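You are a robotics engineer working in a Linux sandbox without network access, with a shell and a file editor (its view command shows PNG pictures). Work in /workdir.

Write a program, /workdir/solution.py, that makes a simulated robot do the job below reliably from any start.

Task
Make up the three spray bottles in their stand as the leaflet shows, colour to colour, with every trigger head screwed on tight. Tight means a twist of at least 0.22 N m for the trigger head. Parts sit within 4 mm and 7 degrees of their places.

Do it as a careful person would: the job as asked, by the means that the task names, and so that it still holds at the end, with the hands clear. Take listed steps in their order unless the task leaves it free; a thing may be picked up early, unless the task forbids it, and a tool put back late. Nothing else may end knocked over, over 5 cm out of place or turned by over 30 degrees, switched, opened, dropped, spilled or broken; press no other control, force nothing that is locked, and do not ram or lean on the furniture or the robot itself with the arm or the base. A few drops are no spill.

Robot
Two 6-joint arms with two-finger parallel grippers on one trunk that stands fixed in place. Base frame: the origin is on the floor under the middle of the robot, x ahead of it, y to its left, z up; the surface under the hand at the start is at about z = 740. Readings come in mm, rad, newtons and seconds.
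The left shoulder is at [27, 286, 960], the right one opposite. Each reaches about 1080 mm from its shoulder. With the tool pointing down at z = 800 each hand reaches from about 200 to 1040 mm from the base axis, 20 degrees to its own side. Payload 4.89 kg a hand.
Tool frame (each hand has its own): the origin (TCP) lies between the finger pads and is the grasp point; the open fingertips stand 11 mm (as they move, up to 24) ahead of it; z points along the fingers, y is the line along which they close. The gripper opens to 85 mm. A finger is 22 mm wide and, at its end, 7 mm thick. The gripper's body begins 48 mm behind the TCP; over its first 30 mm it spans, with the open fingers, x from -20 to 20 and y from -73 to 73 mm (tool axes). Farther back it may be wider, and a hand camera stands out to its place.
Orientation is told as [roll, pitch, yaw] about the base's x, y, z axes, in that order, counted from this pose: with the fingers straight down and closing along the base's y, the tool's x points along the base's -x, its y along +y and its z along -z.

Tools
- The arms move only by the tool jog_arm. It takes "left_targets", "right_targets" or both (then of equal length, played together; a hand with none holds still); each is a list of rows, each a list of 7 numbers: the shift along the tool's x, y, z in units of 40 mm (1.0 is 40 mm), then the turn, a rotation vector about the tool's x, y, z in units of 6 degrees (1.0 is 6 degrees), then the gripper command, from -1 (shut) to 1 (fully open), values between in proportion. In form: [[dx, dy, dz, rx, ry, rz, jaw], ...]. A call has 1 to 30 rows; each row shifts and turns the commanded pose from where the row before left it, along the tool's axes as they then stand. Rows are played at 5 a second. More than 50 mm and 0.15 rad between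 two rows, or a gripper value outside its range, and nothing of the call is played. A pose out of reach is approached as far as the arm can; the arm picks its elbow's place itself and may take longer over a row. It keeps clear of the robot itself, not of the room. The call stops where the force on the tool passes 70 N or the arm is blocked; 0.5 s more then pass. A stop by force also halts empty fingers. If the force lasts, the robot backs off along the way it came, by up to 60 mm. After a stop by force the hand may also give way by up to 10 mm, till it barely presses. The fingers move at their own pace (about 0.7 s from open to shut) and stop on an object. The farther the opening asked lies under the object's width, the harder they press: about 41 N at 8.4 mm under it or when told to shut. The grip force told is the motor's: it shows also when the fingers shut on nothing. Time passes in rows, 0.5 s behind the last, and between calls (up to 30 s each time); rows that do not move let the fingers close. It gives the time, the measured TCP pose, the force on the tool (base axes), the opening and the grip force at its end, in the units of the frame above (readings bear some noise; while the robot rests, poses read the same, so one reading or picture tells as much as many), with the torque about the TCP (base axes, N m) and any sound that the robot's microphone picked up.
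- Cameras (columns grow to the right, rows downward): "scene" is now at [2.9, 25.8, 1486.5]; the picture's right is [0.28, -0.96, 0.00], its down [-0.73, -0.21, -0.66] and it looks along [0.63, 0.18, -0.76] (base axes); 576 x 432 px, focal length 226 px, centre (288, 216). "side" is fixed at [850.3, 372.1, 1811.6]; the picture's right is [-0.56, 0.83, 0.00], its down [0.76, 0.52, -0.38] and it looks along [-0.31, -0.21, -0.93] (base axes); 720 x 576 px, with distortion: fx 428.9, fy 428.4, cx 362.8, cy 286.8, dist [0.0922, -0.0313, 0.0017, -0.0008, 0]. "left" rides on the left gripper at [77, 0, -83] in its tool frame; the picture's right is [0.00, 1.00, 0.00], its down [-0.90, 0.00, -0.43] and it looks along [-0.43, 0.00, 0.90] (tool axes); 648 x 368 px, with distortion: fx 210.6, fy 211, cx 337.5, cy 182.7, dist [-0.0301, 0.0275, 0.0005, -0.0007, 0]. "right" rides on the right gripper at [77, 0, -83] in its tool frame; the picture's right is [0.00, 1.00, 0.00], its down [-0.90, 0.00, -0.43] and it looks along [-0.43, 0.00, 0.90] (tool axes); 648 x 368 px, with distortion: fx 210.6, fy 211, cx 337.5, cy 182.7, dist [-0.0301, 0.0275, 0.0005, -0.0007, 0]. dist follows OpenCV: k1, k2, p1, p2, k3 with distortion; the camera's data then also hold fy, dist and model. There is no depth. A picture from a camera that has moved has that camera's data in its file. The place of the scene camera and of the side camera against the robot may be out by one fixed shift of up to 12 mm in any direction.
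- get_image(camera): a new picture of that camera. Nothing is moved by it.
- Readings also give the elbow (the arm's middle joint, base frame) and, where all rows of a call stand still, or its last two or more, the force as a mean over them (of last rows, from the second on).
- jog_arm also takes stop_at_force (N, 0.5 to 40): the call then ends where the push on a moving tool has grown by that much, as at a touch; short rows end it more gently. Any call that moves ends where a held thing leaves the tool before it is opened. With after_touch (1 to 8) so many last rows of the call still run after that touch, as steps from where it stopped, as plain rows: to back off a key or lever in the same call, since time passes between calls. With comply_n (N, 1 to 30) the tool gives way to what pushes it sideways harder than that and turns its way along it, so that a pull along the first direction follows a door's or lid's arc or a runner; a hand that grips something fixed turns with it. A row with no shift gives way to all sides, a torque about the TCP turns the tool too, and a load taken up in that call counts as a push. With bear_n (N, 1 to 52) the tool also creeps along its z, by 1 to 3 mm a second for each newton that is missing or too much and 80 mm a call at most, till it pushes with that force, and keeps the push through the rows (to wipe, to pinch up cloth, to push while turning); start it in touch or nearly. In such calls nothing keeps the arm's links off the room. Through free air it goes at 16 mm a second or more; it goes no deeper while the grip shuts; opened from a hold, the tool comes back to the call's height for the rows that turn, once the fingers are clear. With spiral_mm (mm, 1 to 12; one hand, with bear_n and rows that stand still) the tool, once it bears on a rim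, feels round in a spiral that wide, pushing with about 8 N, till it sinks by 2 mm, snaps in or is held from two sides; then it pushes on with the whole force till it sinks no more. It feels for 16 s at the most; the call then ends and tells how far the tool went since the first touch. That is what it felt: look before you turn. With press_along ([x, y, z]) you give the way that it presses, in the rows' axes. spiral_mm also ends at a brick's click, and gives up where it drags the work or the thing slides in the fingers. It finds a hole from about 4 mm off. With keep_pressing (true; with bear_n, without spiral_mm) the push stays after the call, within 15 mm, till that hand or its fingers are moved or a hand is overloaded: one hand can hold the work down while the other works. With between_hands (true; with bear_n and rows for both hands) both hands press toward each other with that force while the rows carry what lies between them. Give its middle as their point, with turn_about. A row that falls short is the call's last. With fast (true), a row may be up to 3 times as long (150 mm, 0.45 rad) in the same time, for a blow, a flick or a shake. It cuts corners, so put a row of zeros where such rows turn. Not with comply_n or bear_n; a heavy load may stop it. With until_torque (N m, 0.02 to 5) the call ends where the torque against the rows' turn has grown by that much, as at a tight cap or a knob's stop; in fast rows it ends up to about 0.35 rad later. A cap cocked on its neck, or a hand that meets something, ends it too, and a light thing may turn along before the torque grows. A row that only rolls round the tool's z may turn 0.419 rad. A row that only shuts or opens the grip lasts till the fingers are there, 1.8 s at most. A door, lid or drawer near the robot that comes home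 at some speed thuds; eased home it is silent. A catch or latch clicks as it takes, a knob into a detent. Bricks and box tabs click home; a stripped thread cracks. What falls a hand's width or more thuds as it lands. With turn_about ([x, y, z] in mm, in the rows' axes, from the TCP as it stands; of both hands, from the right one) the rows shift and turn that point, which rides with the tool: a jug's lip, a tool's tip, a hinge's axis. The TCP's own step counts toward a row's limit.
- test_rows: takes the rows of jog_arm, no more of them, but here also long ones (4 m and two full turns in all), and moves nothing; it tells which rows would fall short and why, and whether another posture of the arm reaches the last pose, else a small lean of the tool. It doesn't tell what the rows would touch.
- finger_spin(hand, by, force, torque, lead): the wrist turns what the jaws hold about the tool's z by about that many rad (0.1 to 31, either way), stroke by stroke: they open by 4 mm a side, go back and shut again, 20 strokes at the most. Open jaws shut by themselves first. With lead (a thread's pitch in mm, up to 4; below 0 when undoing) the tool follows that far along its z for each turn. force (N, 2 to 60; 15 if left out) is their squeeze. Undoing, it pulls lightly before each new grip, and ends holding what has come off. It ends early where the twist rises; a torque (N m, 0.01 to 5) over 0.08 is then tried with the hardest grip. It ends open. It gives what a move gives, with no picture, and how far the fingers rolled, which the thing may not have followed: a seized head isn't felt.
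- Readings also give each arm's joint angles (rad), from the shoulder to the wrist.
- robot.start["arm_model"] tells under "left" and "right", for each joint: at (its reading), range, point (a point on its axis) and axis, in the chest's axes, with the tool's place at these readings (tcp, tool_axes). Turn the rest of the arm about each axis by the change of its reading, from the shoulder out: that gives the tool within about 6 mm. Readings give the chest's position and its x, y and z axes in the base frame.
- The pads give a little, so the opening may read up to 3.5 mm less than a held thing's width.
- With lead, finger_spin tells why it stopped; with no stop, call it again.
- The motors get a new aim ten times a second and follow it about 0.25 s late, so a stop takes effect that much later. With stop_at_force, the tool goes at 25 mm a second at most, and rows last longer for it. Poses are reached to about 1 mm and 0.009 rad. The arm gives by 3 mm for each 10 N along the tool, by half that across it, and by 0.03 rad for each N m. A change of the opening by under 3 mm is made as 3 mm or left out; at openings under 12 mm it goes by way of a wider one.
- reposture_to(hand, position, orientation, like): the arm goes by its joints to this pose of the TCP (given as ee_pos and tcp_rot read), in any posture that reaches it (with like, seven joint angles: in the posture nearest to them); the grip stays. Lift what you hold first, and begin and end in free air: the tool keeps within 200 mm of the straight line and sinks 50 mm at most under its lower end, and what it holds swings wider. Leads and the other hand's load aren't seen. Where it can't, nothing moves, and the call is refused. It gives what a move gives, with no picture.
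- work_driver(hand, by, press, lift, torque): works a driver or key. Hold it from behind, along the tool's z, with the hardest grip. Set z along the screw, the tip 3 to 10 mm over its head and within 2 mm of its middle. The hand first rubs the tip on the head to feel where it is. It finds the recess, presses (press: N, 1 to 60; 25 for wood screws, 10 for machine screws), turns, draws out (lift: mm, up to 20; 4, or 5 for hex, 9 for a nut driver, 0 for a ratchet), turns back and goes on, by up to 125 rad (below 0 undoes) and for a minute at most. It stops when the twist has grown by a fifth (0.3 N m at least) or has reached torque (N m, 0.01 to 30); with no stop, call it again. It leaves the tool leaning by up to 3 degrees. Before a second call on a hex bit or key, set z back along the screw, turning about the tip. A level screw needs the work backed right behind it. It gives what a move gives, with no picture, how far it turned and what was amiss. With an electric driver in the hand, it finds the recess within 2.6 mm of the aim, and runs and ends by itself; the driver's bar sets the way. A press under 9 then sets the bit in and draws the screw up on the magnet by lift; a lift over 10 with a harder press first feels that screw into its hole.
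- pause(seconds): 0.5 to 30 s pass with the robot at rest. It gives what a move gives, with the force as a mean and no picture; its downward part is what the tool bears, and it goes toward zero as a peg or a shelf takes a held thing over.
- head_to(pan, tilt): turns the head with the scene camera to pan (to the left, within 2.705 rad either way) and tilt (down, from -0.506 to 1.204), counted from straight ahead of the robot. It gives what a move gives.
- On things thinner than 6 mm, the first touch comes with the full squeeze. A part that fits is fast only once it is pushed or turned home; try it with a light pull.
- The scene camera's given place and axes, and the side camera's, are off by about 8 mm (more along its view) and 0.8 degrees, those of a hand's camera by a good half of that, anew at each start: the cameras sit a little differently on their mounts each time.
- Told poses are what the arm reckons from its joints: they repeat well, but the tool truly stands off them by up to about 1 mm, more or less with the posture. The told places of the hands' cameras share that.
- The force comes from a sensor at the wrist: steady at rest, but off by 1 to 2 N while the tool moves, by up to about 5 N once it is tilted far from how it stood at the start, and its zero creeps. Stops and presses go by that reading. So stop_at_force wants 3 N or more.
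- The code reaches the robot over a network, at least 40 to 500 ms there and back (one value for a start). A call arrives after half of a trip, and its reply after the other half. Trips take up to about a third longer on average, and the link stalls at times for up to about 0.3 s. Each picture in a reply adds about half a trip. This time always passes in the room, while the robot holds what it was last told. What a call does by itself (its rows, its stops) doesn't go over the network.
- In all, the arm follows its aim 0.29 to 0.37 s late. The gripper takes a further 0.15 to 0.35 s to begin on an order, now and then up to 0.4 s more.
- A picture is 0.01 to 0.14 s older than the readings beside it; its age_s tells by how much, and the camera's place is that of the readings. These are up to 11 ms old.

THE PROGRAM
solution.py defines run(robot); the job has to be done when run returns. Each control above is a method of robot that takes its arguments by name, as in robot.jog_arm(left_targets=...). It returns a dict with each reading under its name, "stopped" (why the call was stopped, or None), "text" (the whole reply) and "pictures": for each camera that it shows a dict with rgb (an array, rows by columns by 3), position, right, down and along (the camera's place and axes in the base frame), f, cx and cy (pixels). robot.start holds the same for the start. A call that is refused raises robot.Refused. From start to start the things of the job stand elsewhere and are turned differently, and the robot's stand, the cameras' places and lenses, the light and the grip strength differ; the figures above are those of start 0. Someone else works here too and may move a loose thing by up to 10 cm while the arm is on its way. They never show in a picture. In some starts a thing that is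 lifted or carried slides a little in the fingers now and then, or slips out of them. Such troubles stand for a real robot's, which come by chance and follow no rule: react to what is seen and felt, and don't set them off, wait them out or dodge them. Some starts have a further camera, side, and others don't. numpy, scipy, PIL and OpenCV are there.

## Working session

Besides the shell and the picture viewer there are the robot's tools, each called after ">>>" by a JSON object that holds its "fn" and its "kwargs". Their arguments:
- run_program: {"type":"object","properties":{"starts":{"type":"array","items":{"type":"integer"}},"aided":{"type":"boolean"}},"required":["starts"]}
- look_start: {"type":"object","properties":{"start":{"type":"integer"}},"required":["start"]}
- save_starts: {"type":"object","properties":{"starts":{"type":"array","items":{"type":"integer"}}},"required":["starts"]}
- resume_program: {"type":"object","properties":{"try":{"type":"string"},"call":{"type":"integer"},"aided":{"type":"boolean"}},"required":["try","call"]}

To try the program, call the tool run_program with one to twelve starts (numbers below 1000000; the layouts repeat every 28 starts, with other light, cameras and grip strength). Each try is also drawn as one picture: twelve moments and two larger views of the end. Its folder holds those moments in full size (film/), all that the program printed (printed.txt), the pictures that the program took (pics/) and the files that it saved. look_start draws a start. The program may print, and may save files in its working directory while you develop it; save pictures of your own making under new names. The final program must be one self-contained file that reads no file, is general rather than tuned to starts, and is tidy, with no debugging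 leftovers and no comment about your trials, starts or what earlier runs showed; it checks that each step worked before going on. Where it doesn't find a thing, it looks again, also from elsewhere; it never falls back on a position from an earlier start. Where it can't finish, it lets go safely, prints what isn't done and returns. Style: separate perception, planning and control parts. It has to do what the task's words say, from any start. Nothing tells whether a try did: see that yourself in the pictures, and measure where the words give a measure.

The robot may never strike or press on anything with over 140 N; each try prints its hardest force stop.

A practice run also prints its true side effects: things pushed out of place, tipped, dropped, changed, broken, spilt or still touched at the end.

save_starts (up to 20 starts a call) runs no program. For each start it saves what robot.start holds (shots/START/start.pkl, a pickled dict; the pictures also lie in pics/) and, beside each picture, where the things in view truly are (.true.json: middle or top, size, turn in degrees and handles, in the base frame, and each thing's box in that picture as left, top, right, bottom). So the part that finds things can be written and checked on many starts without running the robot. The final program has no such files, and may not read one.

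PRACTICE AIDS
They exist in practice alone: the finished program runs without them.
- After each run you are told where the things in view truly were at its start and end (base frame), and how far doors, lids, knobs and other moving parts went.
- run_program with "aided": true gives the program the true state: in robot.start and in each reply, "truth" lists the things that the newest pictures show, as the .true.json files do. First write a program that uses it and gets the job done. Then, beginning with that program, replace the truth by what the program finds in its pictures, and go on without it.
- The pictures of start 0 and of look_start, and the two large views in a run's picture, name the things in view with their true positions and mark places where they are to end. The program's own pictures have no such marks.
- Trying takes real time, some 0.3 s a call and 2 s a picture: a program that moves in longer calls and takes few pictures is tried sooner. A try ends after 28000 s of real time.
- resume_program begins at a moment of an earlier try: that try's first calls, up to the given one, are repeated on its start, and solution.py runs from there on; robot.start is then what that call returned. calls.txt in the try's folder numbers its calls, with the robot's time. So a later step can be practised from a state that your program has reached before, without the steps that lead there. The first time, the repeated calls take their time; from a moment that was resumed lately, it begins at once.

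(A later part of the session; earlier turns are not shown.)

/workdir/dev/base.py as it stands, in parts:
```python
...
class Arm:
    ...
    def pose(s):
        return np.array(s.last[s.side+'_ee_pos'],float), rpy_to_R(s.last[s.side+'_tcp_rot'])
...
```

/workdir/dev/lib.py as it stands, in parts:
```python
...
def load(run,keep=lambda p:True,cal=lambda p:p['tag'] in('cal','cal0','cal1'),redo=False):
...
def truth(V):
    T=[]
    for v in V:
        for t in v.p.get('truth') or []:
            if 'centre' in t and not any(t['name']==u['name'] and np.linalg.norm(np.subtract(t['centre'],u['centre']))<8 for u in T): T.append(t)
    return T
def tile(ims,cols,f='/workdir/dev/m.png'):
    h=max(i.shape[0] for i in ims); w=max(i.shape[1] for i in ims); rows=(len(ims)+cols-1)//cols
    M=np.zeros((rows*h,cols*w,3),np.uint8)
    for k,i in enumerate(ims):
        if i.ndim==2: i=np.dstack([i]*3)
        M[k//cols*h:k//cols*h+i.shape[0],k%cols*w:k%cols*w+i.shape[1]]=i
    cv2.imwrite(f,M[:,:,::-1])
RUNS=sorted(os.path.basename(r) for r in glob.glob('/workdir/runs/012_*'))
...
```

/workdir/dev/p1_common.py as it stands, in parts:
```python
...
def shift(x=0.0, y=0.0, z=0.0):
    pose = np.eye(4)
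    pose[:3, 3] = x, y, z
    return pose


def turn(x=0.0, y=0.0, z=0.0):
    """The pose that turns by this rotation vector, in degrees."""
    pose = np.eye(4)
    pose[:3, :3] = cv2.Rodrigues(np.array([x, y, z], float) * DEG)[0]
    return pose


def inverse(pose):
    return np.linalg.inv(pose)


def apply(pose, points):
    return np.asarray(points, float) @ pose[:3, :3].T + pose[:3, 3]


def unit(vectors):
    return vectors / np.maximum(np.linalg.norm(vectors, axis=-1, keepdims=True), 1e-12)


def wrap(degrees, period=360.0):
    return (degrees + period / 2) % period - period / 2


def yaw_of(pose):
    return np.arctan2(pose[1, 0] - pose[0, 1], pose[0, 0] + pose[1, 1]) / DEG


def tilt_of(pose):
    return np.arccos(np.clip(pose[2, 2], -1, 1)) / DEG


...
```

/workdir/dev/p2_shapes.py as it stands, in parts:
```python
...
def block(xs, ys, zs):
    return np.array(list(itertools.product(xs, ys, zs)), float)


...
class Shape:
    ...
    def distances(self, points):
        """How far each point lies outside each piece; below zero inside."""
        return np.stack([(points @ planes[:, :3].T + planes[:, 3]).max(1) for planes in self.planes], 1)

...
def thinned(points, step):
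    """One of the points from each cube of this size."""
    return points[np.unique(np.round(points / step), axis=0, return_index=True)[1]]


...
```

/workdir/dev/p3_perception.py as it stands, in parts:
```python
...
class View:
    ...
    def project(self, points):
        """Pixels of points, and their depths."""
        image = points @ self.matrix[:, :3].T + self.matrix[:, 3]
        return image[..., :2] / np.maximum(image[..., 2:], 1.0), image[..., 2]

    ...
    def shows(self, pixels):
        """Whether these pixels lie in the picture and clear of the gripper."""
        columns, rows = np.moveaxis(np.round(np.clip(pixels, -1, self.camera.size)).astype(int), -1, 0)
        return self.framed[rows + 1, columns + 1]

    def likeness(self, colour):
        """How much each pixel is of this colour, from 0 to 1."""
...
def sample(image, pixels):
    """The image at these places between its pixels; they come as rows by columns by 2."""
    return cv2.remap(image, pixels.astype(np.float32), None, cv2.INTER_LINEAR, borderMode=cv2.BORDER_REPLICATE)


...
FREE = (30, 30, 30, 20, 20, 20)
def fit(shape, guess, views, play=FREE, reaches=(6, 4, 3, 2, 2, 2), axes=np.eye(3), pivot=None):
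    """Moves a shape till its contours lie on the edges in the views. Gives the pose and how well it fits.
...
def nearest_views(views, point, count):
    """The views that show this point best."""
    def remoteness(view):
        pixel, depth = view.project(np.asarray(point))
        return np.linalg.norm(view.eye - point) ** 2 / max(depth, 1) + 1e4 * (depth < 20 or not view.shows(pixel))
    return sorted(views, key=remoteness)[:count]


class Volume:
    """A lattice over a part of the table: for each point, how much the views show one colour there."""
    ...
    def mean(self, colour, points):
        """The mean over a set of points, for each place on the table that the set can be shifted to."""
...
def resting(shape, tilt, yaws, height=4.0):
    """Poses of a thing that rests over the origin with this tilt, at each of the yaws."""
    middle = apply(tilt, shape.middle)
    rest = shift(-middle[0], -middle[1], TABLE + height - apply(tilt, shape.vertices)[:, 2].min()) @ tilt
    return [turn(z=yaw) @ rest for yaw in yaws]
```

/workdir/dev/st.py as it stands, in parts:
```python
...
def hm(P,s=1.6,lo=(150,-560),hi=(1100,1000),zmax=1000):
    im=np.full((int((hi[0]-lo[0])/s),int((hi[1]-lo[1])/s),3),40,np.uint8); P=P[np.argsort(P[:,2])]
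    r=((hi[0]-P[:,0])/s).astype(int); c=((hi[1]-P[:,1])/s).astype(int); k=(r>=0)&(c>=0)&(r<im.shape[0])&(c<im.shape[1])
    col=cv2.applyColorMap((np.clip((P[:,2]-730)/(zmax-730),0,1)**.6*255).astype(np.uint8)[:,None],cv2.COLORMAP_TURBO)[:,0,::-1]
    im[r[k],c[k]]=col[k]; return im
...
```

View /workdir/dev/m.png

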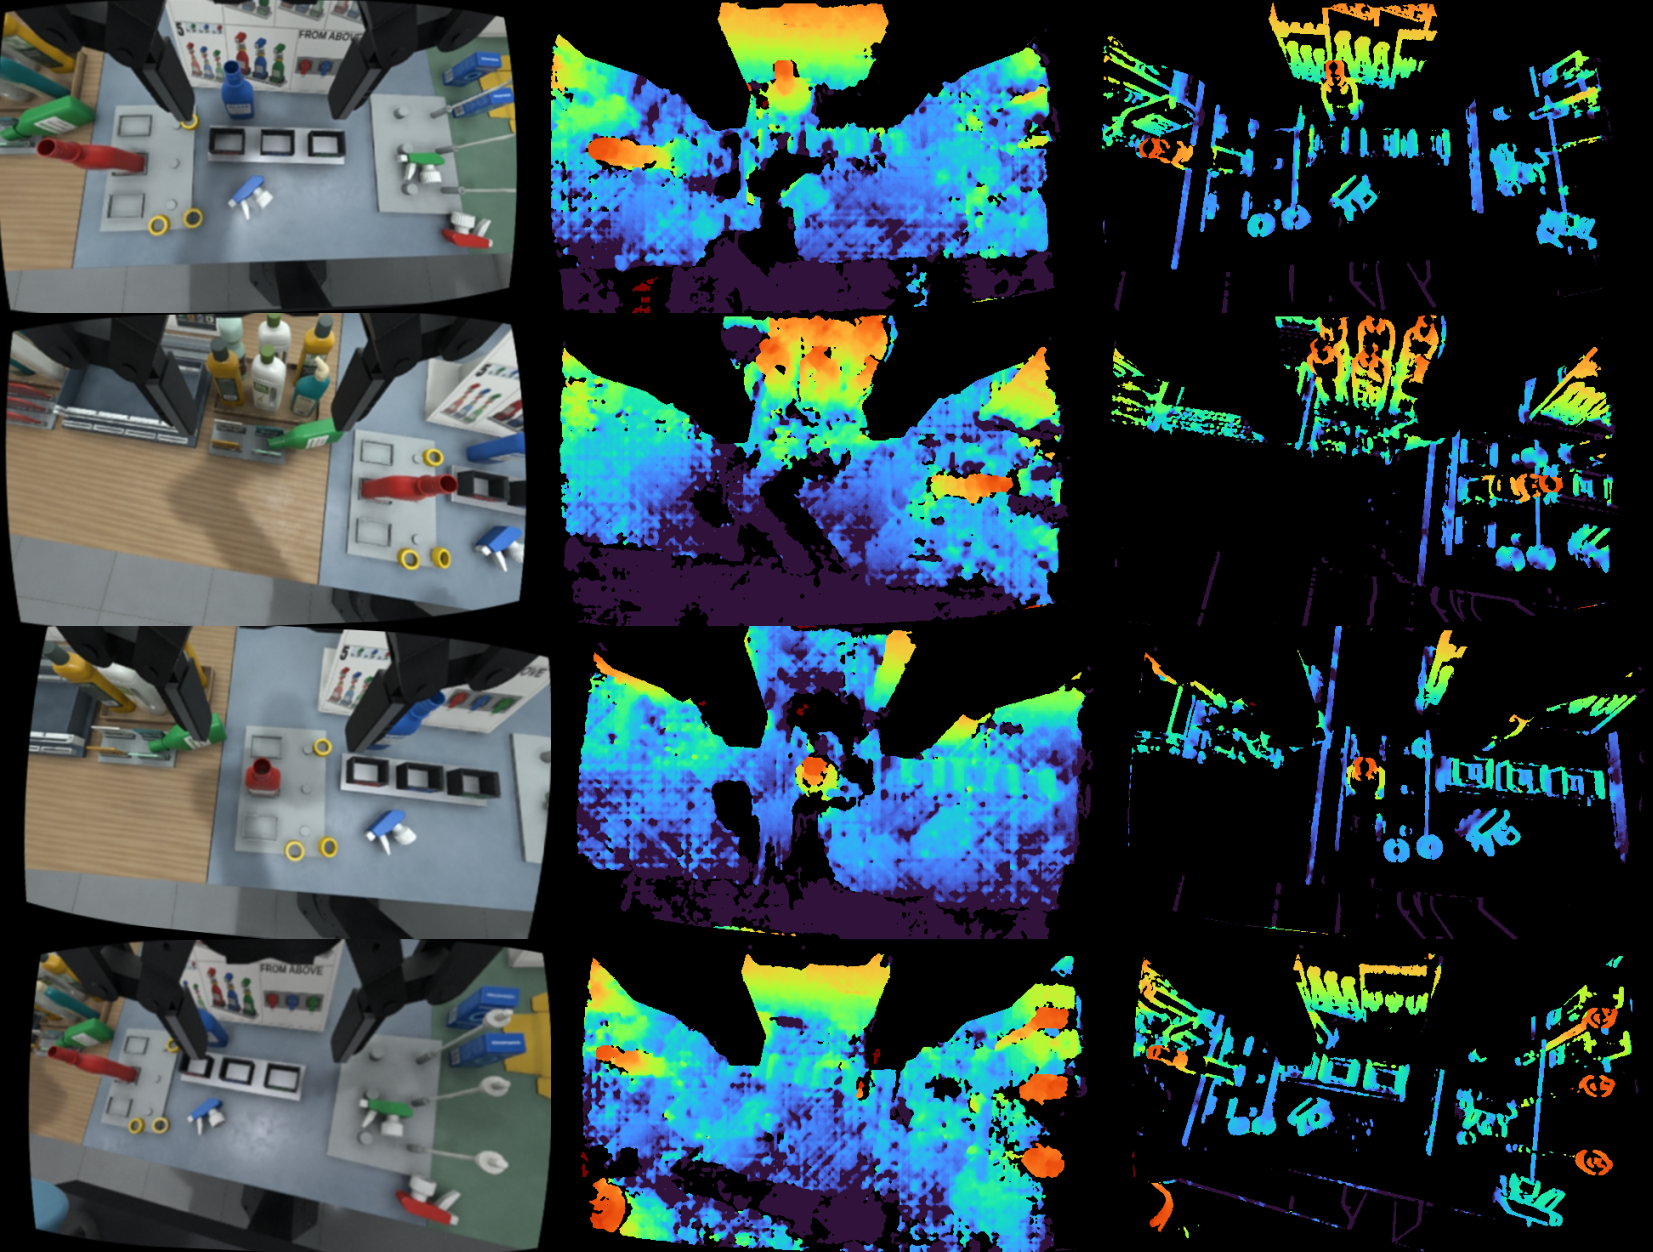

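```bash
cd /workdir/dev; cat >> p3_perception.py <<'EOF'


def stereo(first, second):
    """Points on the edges that two neighbouring views share, and how unsure each one's depth is (mm)."""
    lens, size = first.camera.lens, first.camera.size
    span = np.linalg.norm(second.eye - first.eye)
    across = (second.eye - first.eye) / span
    down = unit(np.cross(first.pose[:3, 2], across))
    axes = np.column_stack([across, down, np.cross(across, down)])
    corners = first.camera.rays(block((0, size[0]), (0, size[1]), (0,))[:, :2]) @ first.pose[:3, :3].T @ axes
    corners = np.clip(corners[:, :2] / np.maximum(corners[:, 2:], 0.1), -1.5, 1.5) * lens[0, 0]
    low, high = corners.min(0) - (100, 0), corners.max(0)
    flat = np.array([[lens[0, 0], 0, -low[0]], [0, lens[0, 0], -low[1]], [0, 0, 1]])
    left, right = (cv2.warpPerspective(
        np.dstack([cv2.GaussianBlur(view.rgb, (0, 0), 0.7) * 160, view.clear]).astype(np.float32),
        lens @ view.pose[:3, :3].T @ axes @ np.linalg.inv(flat), tuple((high - low).astype(int)),
        flags=cv2.INTER_LINEAR | cv2.WARP_INVERSE_MAP) for view in (first, second))
    matcher = cv2.StereoSGBM_create(4, 96, 5, P1=600, P2=3000, disp12MaxDiff=1, preFilterCap=31, uniquenessRatio=12,
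                                    speckleWindowSize=40, speckleRange=1)
    offsets = matcher.compute(*(np.clip(image[..., :3], 0, 255).astype(np.uint8) for image in (left, right))) / 16
    slopes = cv2.Sobel(left[..., :3], -1, 1, 0) / 8
    steepness = np.abs(slopes).max(2)
    ridge = (steepness >= cv2.dilate(steepness, np.ones((1, 3)))) & (steepness > 3)
    rows, columns = np.nonzero(ridge & (steepness > 0.05 * np.abs(cv2.Sobel(left[..., :3], -1, 0, 1)).max(2)) & (offsets > 6))
    patches = np.c_[columns, rows][:, None] + block(range(-2, 3), range(-1, 2), (0,))[:, :2]
    patches, offsets = patches[:30000], offsets[rows, columns][:30000]
    seen, slopes = sample(left, patches), sample(slopes, patches)
    energy = (slopes ** 2).sum((1, 2))
    for _ in range(3):
        other = sample(right, patches - offsets[:, None, None] * (1, 0))
        differences = (other - seen)[..., :3]
        differences -= differences.mean(1, keepdims=True)
        offsets = offsets + np.clip((differences * slopes).sum((1, 2)) / energy * 1.3, -0.5, 0.5)
    doubt = np.sqrt((differences ** 2).sum((1, 2)) / energy)
    good = (doubt < 0.5) & (np.minimum(seen, other)[..., 3].min(1) > 0.99)
    depths = lens[0, 0] * span / offsets[good]
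    rays = np.c_[patches[good].mean(1), np.ones(good.sum())] @ np.linalg.inv(flat).T @ axes.T
    return first.eye + rays * depths[:, None], depths / offsets[good] * (0.15 + doubt[good]) * np.linalg.norm(rays, axis=1)


def relief(pairs):
    """Points on what stands on the table, each seen by two pairs of views or more."""
    clouds = []
    for first, second in pairs:
        points, doubts = stereo(first, second)
        clouds.append(points[(points[:, 2] > TABLE + 2 + 1.3 * doubts) & (doubts < 16)])
    points = np.vstack(clouds)
    support = sum(cKDTree(cloud).query(points, k=[2], distance_upper_bound=5)[0][:, 0] < 5 for cloud in clouds)
    return thinned(points[support > 1], 2.5)
EOF
cat > t.py <<'EOF'
from lib import *
from st import hm
V=load(sys.argv[1]); t=time.time()
a=relief([(V[k],V[k+1]) for k in range(0,51,3)]); print(time.time()-t,len(a))
b=relief([(V[k],V[k+1]) for k in range(0,51,3)]+[(V[k+1],V[k+2]) for k in range(0,51,3)]); print(len(b))
tile([cv2.dilate(hm(p,1.2),np.ones((2,2))) for p in (a,b)],1)
EOF
python t.py 012_start11
```

```text
2.8118555545806885 19345
46945
```

View /workdir/dev/m.png

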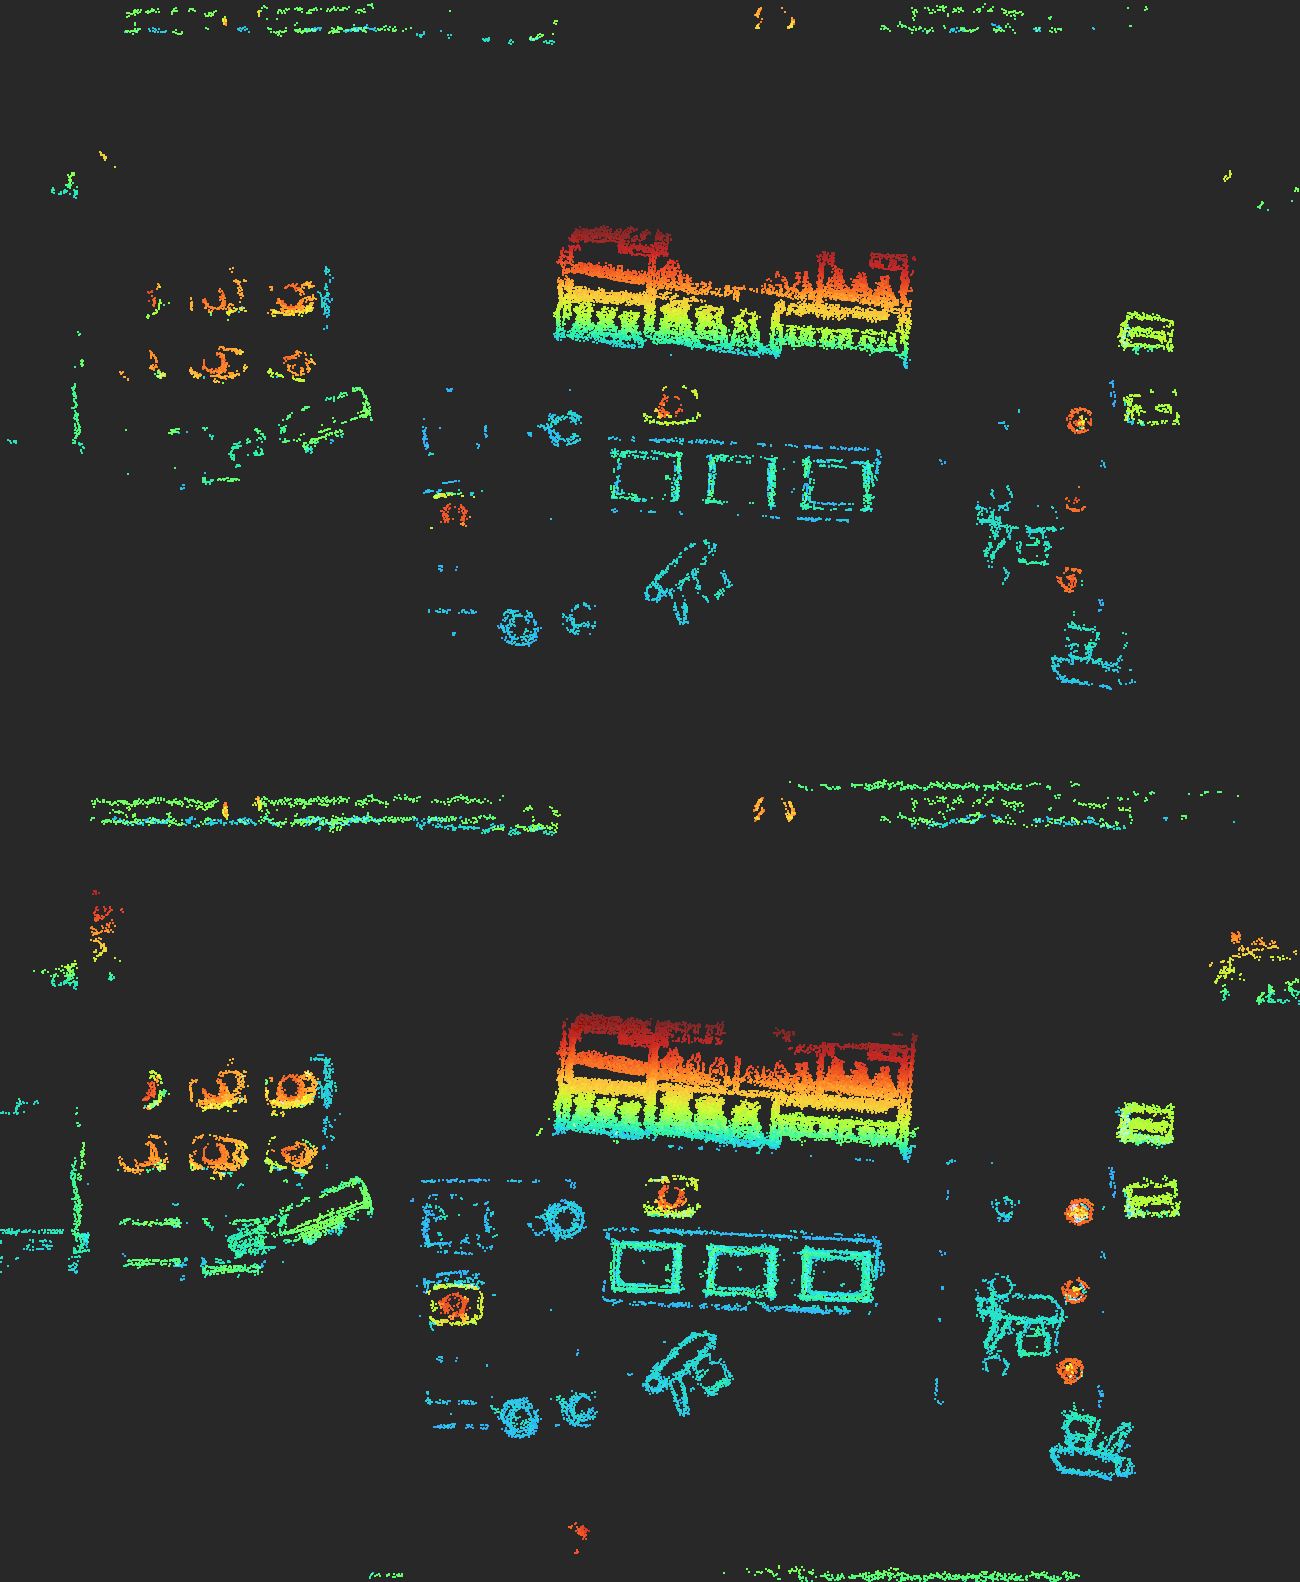

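```bash
cd /workdir/dev; cat >> p3_perception.py <<'EOF'


def colour_at(views, pose, patch, normal, control, control_colour):
    """The mean colour of a flat patch on a thing, and how well it is seen.

    A view counts only as far as the control points beside the patch show their known colour.
    """
    total, weights = np.zeros(3), 1e-6
    for view in views:
        spots, beside = view.project(apply(pose, patch))[0], view.project(apply(pose, control))[0]
        sight = view.eye - apply(pose, patch.mean(0))
        facing = unit(sight) @ pose[:3, :3] @ normal
        if facing > 0.15 and view.shows(np.vstack([spots, beside])).all():
            weight = facing ** 2 * (300 / np.linalg.norm(sight)) ** 2 * sample(view.likeness(control_colour), beside[None]).mean() ** 4
            total, weights = total + weight * np.median(sample(view.rgb, spots[None])[0], axis=0), weights + weight
    return total / weights, weights


def read_label(colour, pose, views):
    """Above zero if a bottle's label is on its front, below zero if it is on its back."""
    evidence = 0.0
    for side in (1, -1):
        rgb, weight = colour_at(views, pose, block(range(-18, 19, 6), (-21.5 * side,), range(54, 91, 6)), (0, -side, 0),
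                                block((-12, 0, 12), (-21.5 * side,), (30, 106)), colour)
        evidence += side * min(weight / 0.2, 1) * np.clip((rgb.min() / max(rgb.max(), 1e-3) - 0.62) / 0.15, -0.7, 1)
    return evidence


def read_marks(pose, views):
    """The stand's pose with the marked side as its front, the colours from left to right, and how sure that is."""
    readings = []
    for front in (pose, pose @ turn(z=180)):
        scores = []
        for x in POCKETS:
            rgb, weight = colour_at(views, front, block(x + np.arange(-18, 19, 6), (-28,), (23, 26, 29)), (0, -1, 0),
                                    block((x - 33, x + 33), (-28,), (23, 29)), "black")
            levels = np.log(rgb[[0, 2, 1]] + 0.02)
            scores.append(min(weight / 0.15, 1) * np.clip((1.5 * (levels - levels.mean()) - 0.3) / 0.2, -1, 1))
        for order in itertools.permutations(range(3)):
            leaning = 0.7 * (order == (0, 1, 2))
            readings.append((np.array(scores)[range(3), order].sum() + leaning, front, [COLOURS[i] for i in order]))
    readings.sort(key=lambda reading: -reading[0])
    return readings[0][1], readings[0][2], readings[0][0] - readings[1][0]


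class Part:
    """One of the things of the job. Its pose is None while it isn't known."""

    def __init__(self, kind, colour, shape):
        self.kind, self.colour, self.shape = kind, colour, shape
        self.name = f"{colour} {kind}" if colour in COLOURS else kind
        self.pose = None

    @property
    def middle(self):
        return apply(self.pose, self.shape.middle)

    def rests(self):
        """The ways in which it can stand or lie."""
        yaws = np.arange(0, 360, 15)
        ways = {"stand": [(turn(), np.arange(0, 180, 5))],
                "bottle": [(turn(), yaws[:12]), (turn(x=90), yaws), (turn(y=90), yaws)],
                "collar": [(turn(), [0]), (turn(x=90), yaws[:12:2])],
                "tube": [(turn(x=86.4), np.arange(0, 360, 4))],
                "head": [(turn(y=tilt), yaws) for tilt in (0, 94, -94, 180)]}[self.kind]
        return [pose for tilt, angles in ways for pose in resting(self.shape, tilt, angles, 4 * (self.kind != "stand"))]


class Scene:
    """What the robot knows of the table: the parts, and points on everything else."""

    AREA = (150, -560), (1000, 950)
    GOOD = {"stand": 0.5, "bottle": 0.42, "collar": 0.48, "tube": 0.2, "head": 0.42}
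    PLAY = {"stand": (30, 30, 1, 0.1, 0.1, 10), "tube": (10, 10, 3, 1, 1, 1)}

    def __init__(self):
        self.stand = Part("stand", "black", STAND)
        self.bottles = {colour: Part("bottle", colour, BOTTLES[colour]) for colour in COLOURS}
        self.heads = {colour: Part("head", colour, HEADS[colour]) for colour in COLOURS}
        self.collars = [Part("collar", "yellow", COLLAR) for _ in COLOURS]
        self.tubes = [Part("tube", "white", TUBE) for _ in COLOURS]
        self.parts = [self.stand, *self.bottles.values(), *self.heads.values(), *self.collars, *self.tubes]
        self.clutter = np.zeros((0, 3))

    def take_in(self, views, pairs):
        """Looks for all parts that aren't known, and notes what else stands on the table."""
        self.clutter = np.vstack([self.clutter, relief(pairs)])
        volume = Volume(views, *self.AREA)
        for part in self.parts:
            if part.pose is None:
                self.search(part, views, volume)
            self.clear_of(part)

    def clear_of(self, part, border=9):
        """Drops the points that belong to a part."""
        if part.pose is not None:
            near = np.flatnonzero(np.linalg.norm(self.clutter - part.middle, axis=1) < part.shape.radius + border)
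            own = part.shape.distances(apply(inverse(part.pose), self.clutter[near])).min(1) < border
            self.clutter = np.delete(self.clutter, near[own], axis=0)

    def flanges(self):
        """Poses of upright tubes under small, lone clusters of points at about a tube's height."""
        tops = self.clutter[np.abs(self.clutter[:, 2] - TABLE - 168) < 18]
        tall = cKDTree(self.clutter[self.clutter[:, 2] > TABLE + 110, :2])
        poses = []
        while len(tops) and len(poses) < 8:
            inner, outer = (tall.query_ball_point(tops[:, :2], radius, return_length=True) for radius in (19, 50))
            cluster = np.linalg.norm(tops[:, :2] - tops[np.argmax(4 * inner - 3 * outer), :2], axis=1) < 30
            poses.append(shift(*np.median(tops[cluster], axis=0) - 160 * UP))
            tops = tops[~cluster]
        return poses

    def search(self, part, views, volume):
        """Looks for a part anywhere in a volume, but not where another of its kind is."""
        others = [other.middle for other in self.parts if other is not part and other.pose is not None
                  and other.shape is part.shape]
        guesses = [pose for _, pose in volume.search(part.shape, part.colour, part.rests(), 6)]
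        if part.kind == "tube":
            guesses = self.flanges() + guesses
        places, best = [], (None, self.GOOD[part.kind])
        for guess in guesses:
            middle = apply(guess, part.shape.middle)
            tries = sum(np.linalg.norm(middle - place) < part.shape.radius / 2 + 15 for place in places)
            if tries < (6 if part.kind in ("head", "bottle") else 2) and len(places) < 30:
                places.append(middle)
                pose, mark = self.match(part, guess, nearest_views(views, middle, 7))
                if mark > best[1] and all(np.linalg.norm(apply(pose, part.shape.middle) - other) > 22 for other in others):
                    best = pose, mark
        if best[0] is not None:
            part.pose = best[0]
        return best[0] is not None

    def match(self, part, guess, views):
        return fit(part.shape, guess, views, self.PLAY.get(part.kind, FREE))
EOF
cat > t.py <<'EOF'
from lib import *
KEY={'stand':'bottle stand','collar':'collar','tube':'dip','head':'trigger head','red':'washroom','blue':'glass ref','green':'counter'}
for r in RUNS[int(sys.argv[1])::2]:
    A=load(r); V=A[::3]; T=truth(A); t=time.time(); S=Scene(); S.take_in(V,[(A[k+j],A[k+j+1]) for k in range(0,51,3) for j in (0,1)]); o=[]
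    for p in S.parts:
        if p.pose is None: o.append('NO '+p.name); continue
        q=S.match(p,p.pose,nearest_views(V,p.middle,7))[1]
        u=min([t for t in T if KEY.get(p.kind,KEY.get(p.colour)) in t['name']],key=lambda t:np.linalg.norm(p.middle-t['centre'])); e=p.middle-u['centre']; x=''
        if p.kind=='bottle':
            l=read_label(p.colour,p.pose,V); P=p.pose@turn(z=180*(l<0)); x=' L%.1f y%.0f'%(abs(l),wrap(np.degrees(np.arctan2(P[1,0],P[0,0]))-u['yaw']))
        if p.kind=='stand':
            P,order,sure=read_marks(p.pose,V); x=' M%.1f %s y%.1f'%(sure,''.join(c[0] for c in order),wrap(yaw_of(P)-u['yaw']))
        o.append('%s%.0f:%.0f%s'%(p.kind[0],q*100,np.linalg.norm(e),x)+(' t%.0f'%(tilt_of(p.pose)-u['tilt']) if abs(tilt_of(p.pose)-u['tilt'])>3 else ''))
    print(r[4:],round(time.time()-t),' | '.join(o))
EOF
cp t.py ev.py; export OMP_NUM_THREADS=1; (python t.py 0 > o0.txt & python t.py 1 > o1.txt; wait); cat o0.txt o1.txt
```

```text
start11 42 s70:1 M0.1 rbg y0.3 | b62:2 L0.0 y-180 | b61:2 L0.3 y-179 | b66:1 L0.4 y180 | h65:2 | h61:0 | h52:2 | c80:1 | c69:0 | c68:1 | t49:1 | t47:3 | t45:2
start19 39 s65:0 M0.9 rbg y-0.1 | b71:1 L0.3 y-1 | b75:1 L1.0 y3 | b61:1 L0.2 y-178 | h64:1 | h59:2 | h47:1 | c77:2 | c72:1 | c57:2 | t44:1 | t42:1 | t40:1
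start25 40 s74:2 M0.7 rbg y0.5 | b76:3 L1.0 y-1 | NO blue bottle | b60:3 L0.1 y-1 | h64:3 | h64:1 | h55:2 | c79:2 | c72:2 | c73:3 | t47:2 | t43:1 | t43:2
start4 40 s64:1 M2.8 rbg y0.1 | b73:3 L0.0 y0 | b73:3 L1.0 y-178 | b74:2 L1.0 y-0 | h62:2 | h59:2 | h50:3 | c78:2 | c74:2 | c67:2 | t47:3 | t45:3 | t44:3
start8 40 s67:1 M0.0 rbg y0.2 | b73:2 L0.5 y-180 | NO blue bottle | b64:1 L0.4 y-0 | h65:1 | h66:2 | h55:1 | c78:3 | c63:1 t4 | c64:2 | t48:2 | t47:2 | t43:1
start12 42 s70:1 M0.1 rbg y0.4 | b73:1 L0.5 y180 | NO blue bottle | b60:2 L0.2 y3 | h66:2 | h66:2 | h48:1 | c72:1 | c72:1 | c67:1 | t49:1 | t48:1 | t47:2
start22 40 s68:1 M0.4 rbg y0.4 | b76:2 L0.4 y-2 | b80:2 L1.0 y179 | NO green bottle | h67:2 | h61:2 | h62:2 | c76:1 | c73:1 | c58:1 t3 | t48:2 | t47:2 | t44:3
start27 41 s75:1 M0.3 rbg y0.2 | b70:2 L0.4 y-180 | b54:1 L0.2 y1 | NO green bottle | h62:1 | h65:1 | h50:2 | c74:1 | c70:1 t4 | c67:1 | t47:1 | t43:2 | t44:2
start5 41 s78:1 M0.1 rbg y-0.3 | b74:1 L0.4 y180 | b63:1 L0.3 y1 | b63:2 L0.5 y-0 | h66:2 | h61:2 | h51:1 | c72:1 | c71:1 | c71:1 | t47:2 | t44:2 | t42:2
start9 39 s65:1 M1.0 rbg y-0.3 | b69:2 L0.2 y-179 | b61:2 L1.0 y2 | NO green bottle | h72:3 | h63:1 | h52:1 | c68:2 | c65:4 t9 | c63:2 | t47:3 | t46:2 | t42:2
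```

```bash
cd /workdir/dev; cat > t.py <<'EOF'
from lib import *
ims=[]
for r in ('012_start8','012_start11','012_start5','012_start19'):
    V=load(r); T=truth(V)
    for key,c in (('washroom','red'),('glass ref','blue'),('counter','green')):
        t=[t for t in T if key in t['name']][0]
        if t['tilt']>10: continue
        P=shift(*t['centre'])@turn(z=t['yaw'])@shift(z=-86); row=[]
        for side in (1,-1):
            def w(v):
                m=apply(P,[0,-22*side,70]); s=v.eye-m
                return unit(s)@P[:3,1]*-side/np.linalg.norm(s)*v.shows(v.project(m)[0])
            v=max(V,key=w); X=np.stack(np.meshgrid(np.arange(-40,40,.5)*side,[-21.5*side],np.arange(130,0,-.5),indexing='ij'),-1)[:,0].transpose(1,0,2)
            im=(np.clip(sample(v.rgb,v.project(apply(P,X))[0])*.9,0,1)**.8*255).astype(np.uint8); cv2.putText(im,'%s %s'%(r[9:],'front' if side>0 else 'back'),(2,12),0,.45,(255,255,0),1); ims.append(im)
tile(ims,10)
EOF
python t.py
```

```text
(no output)
```

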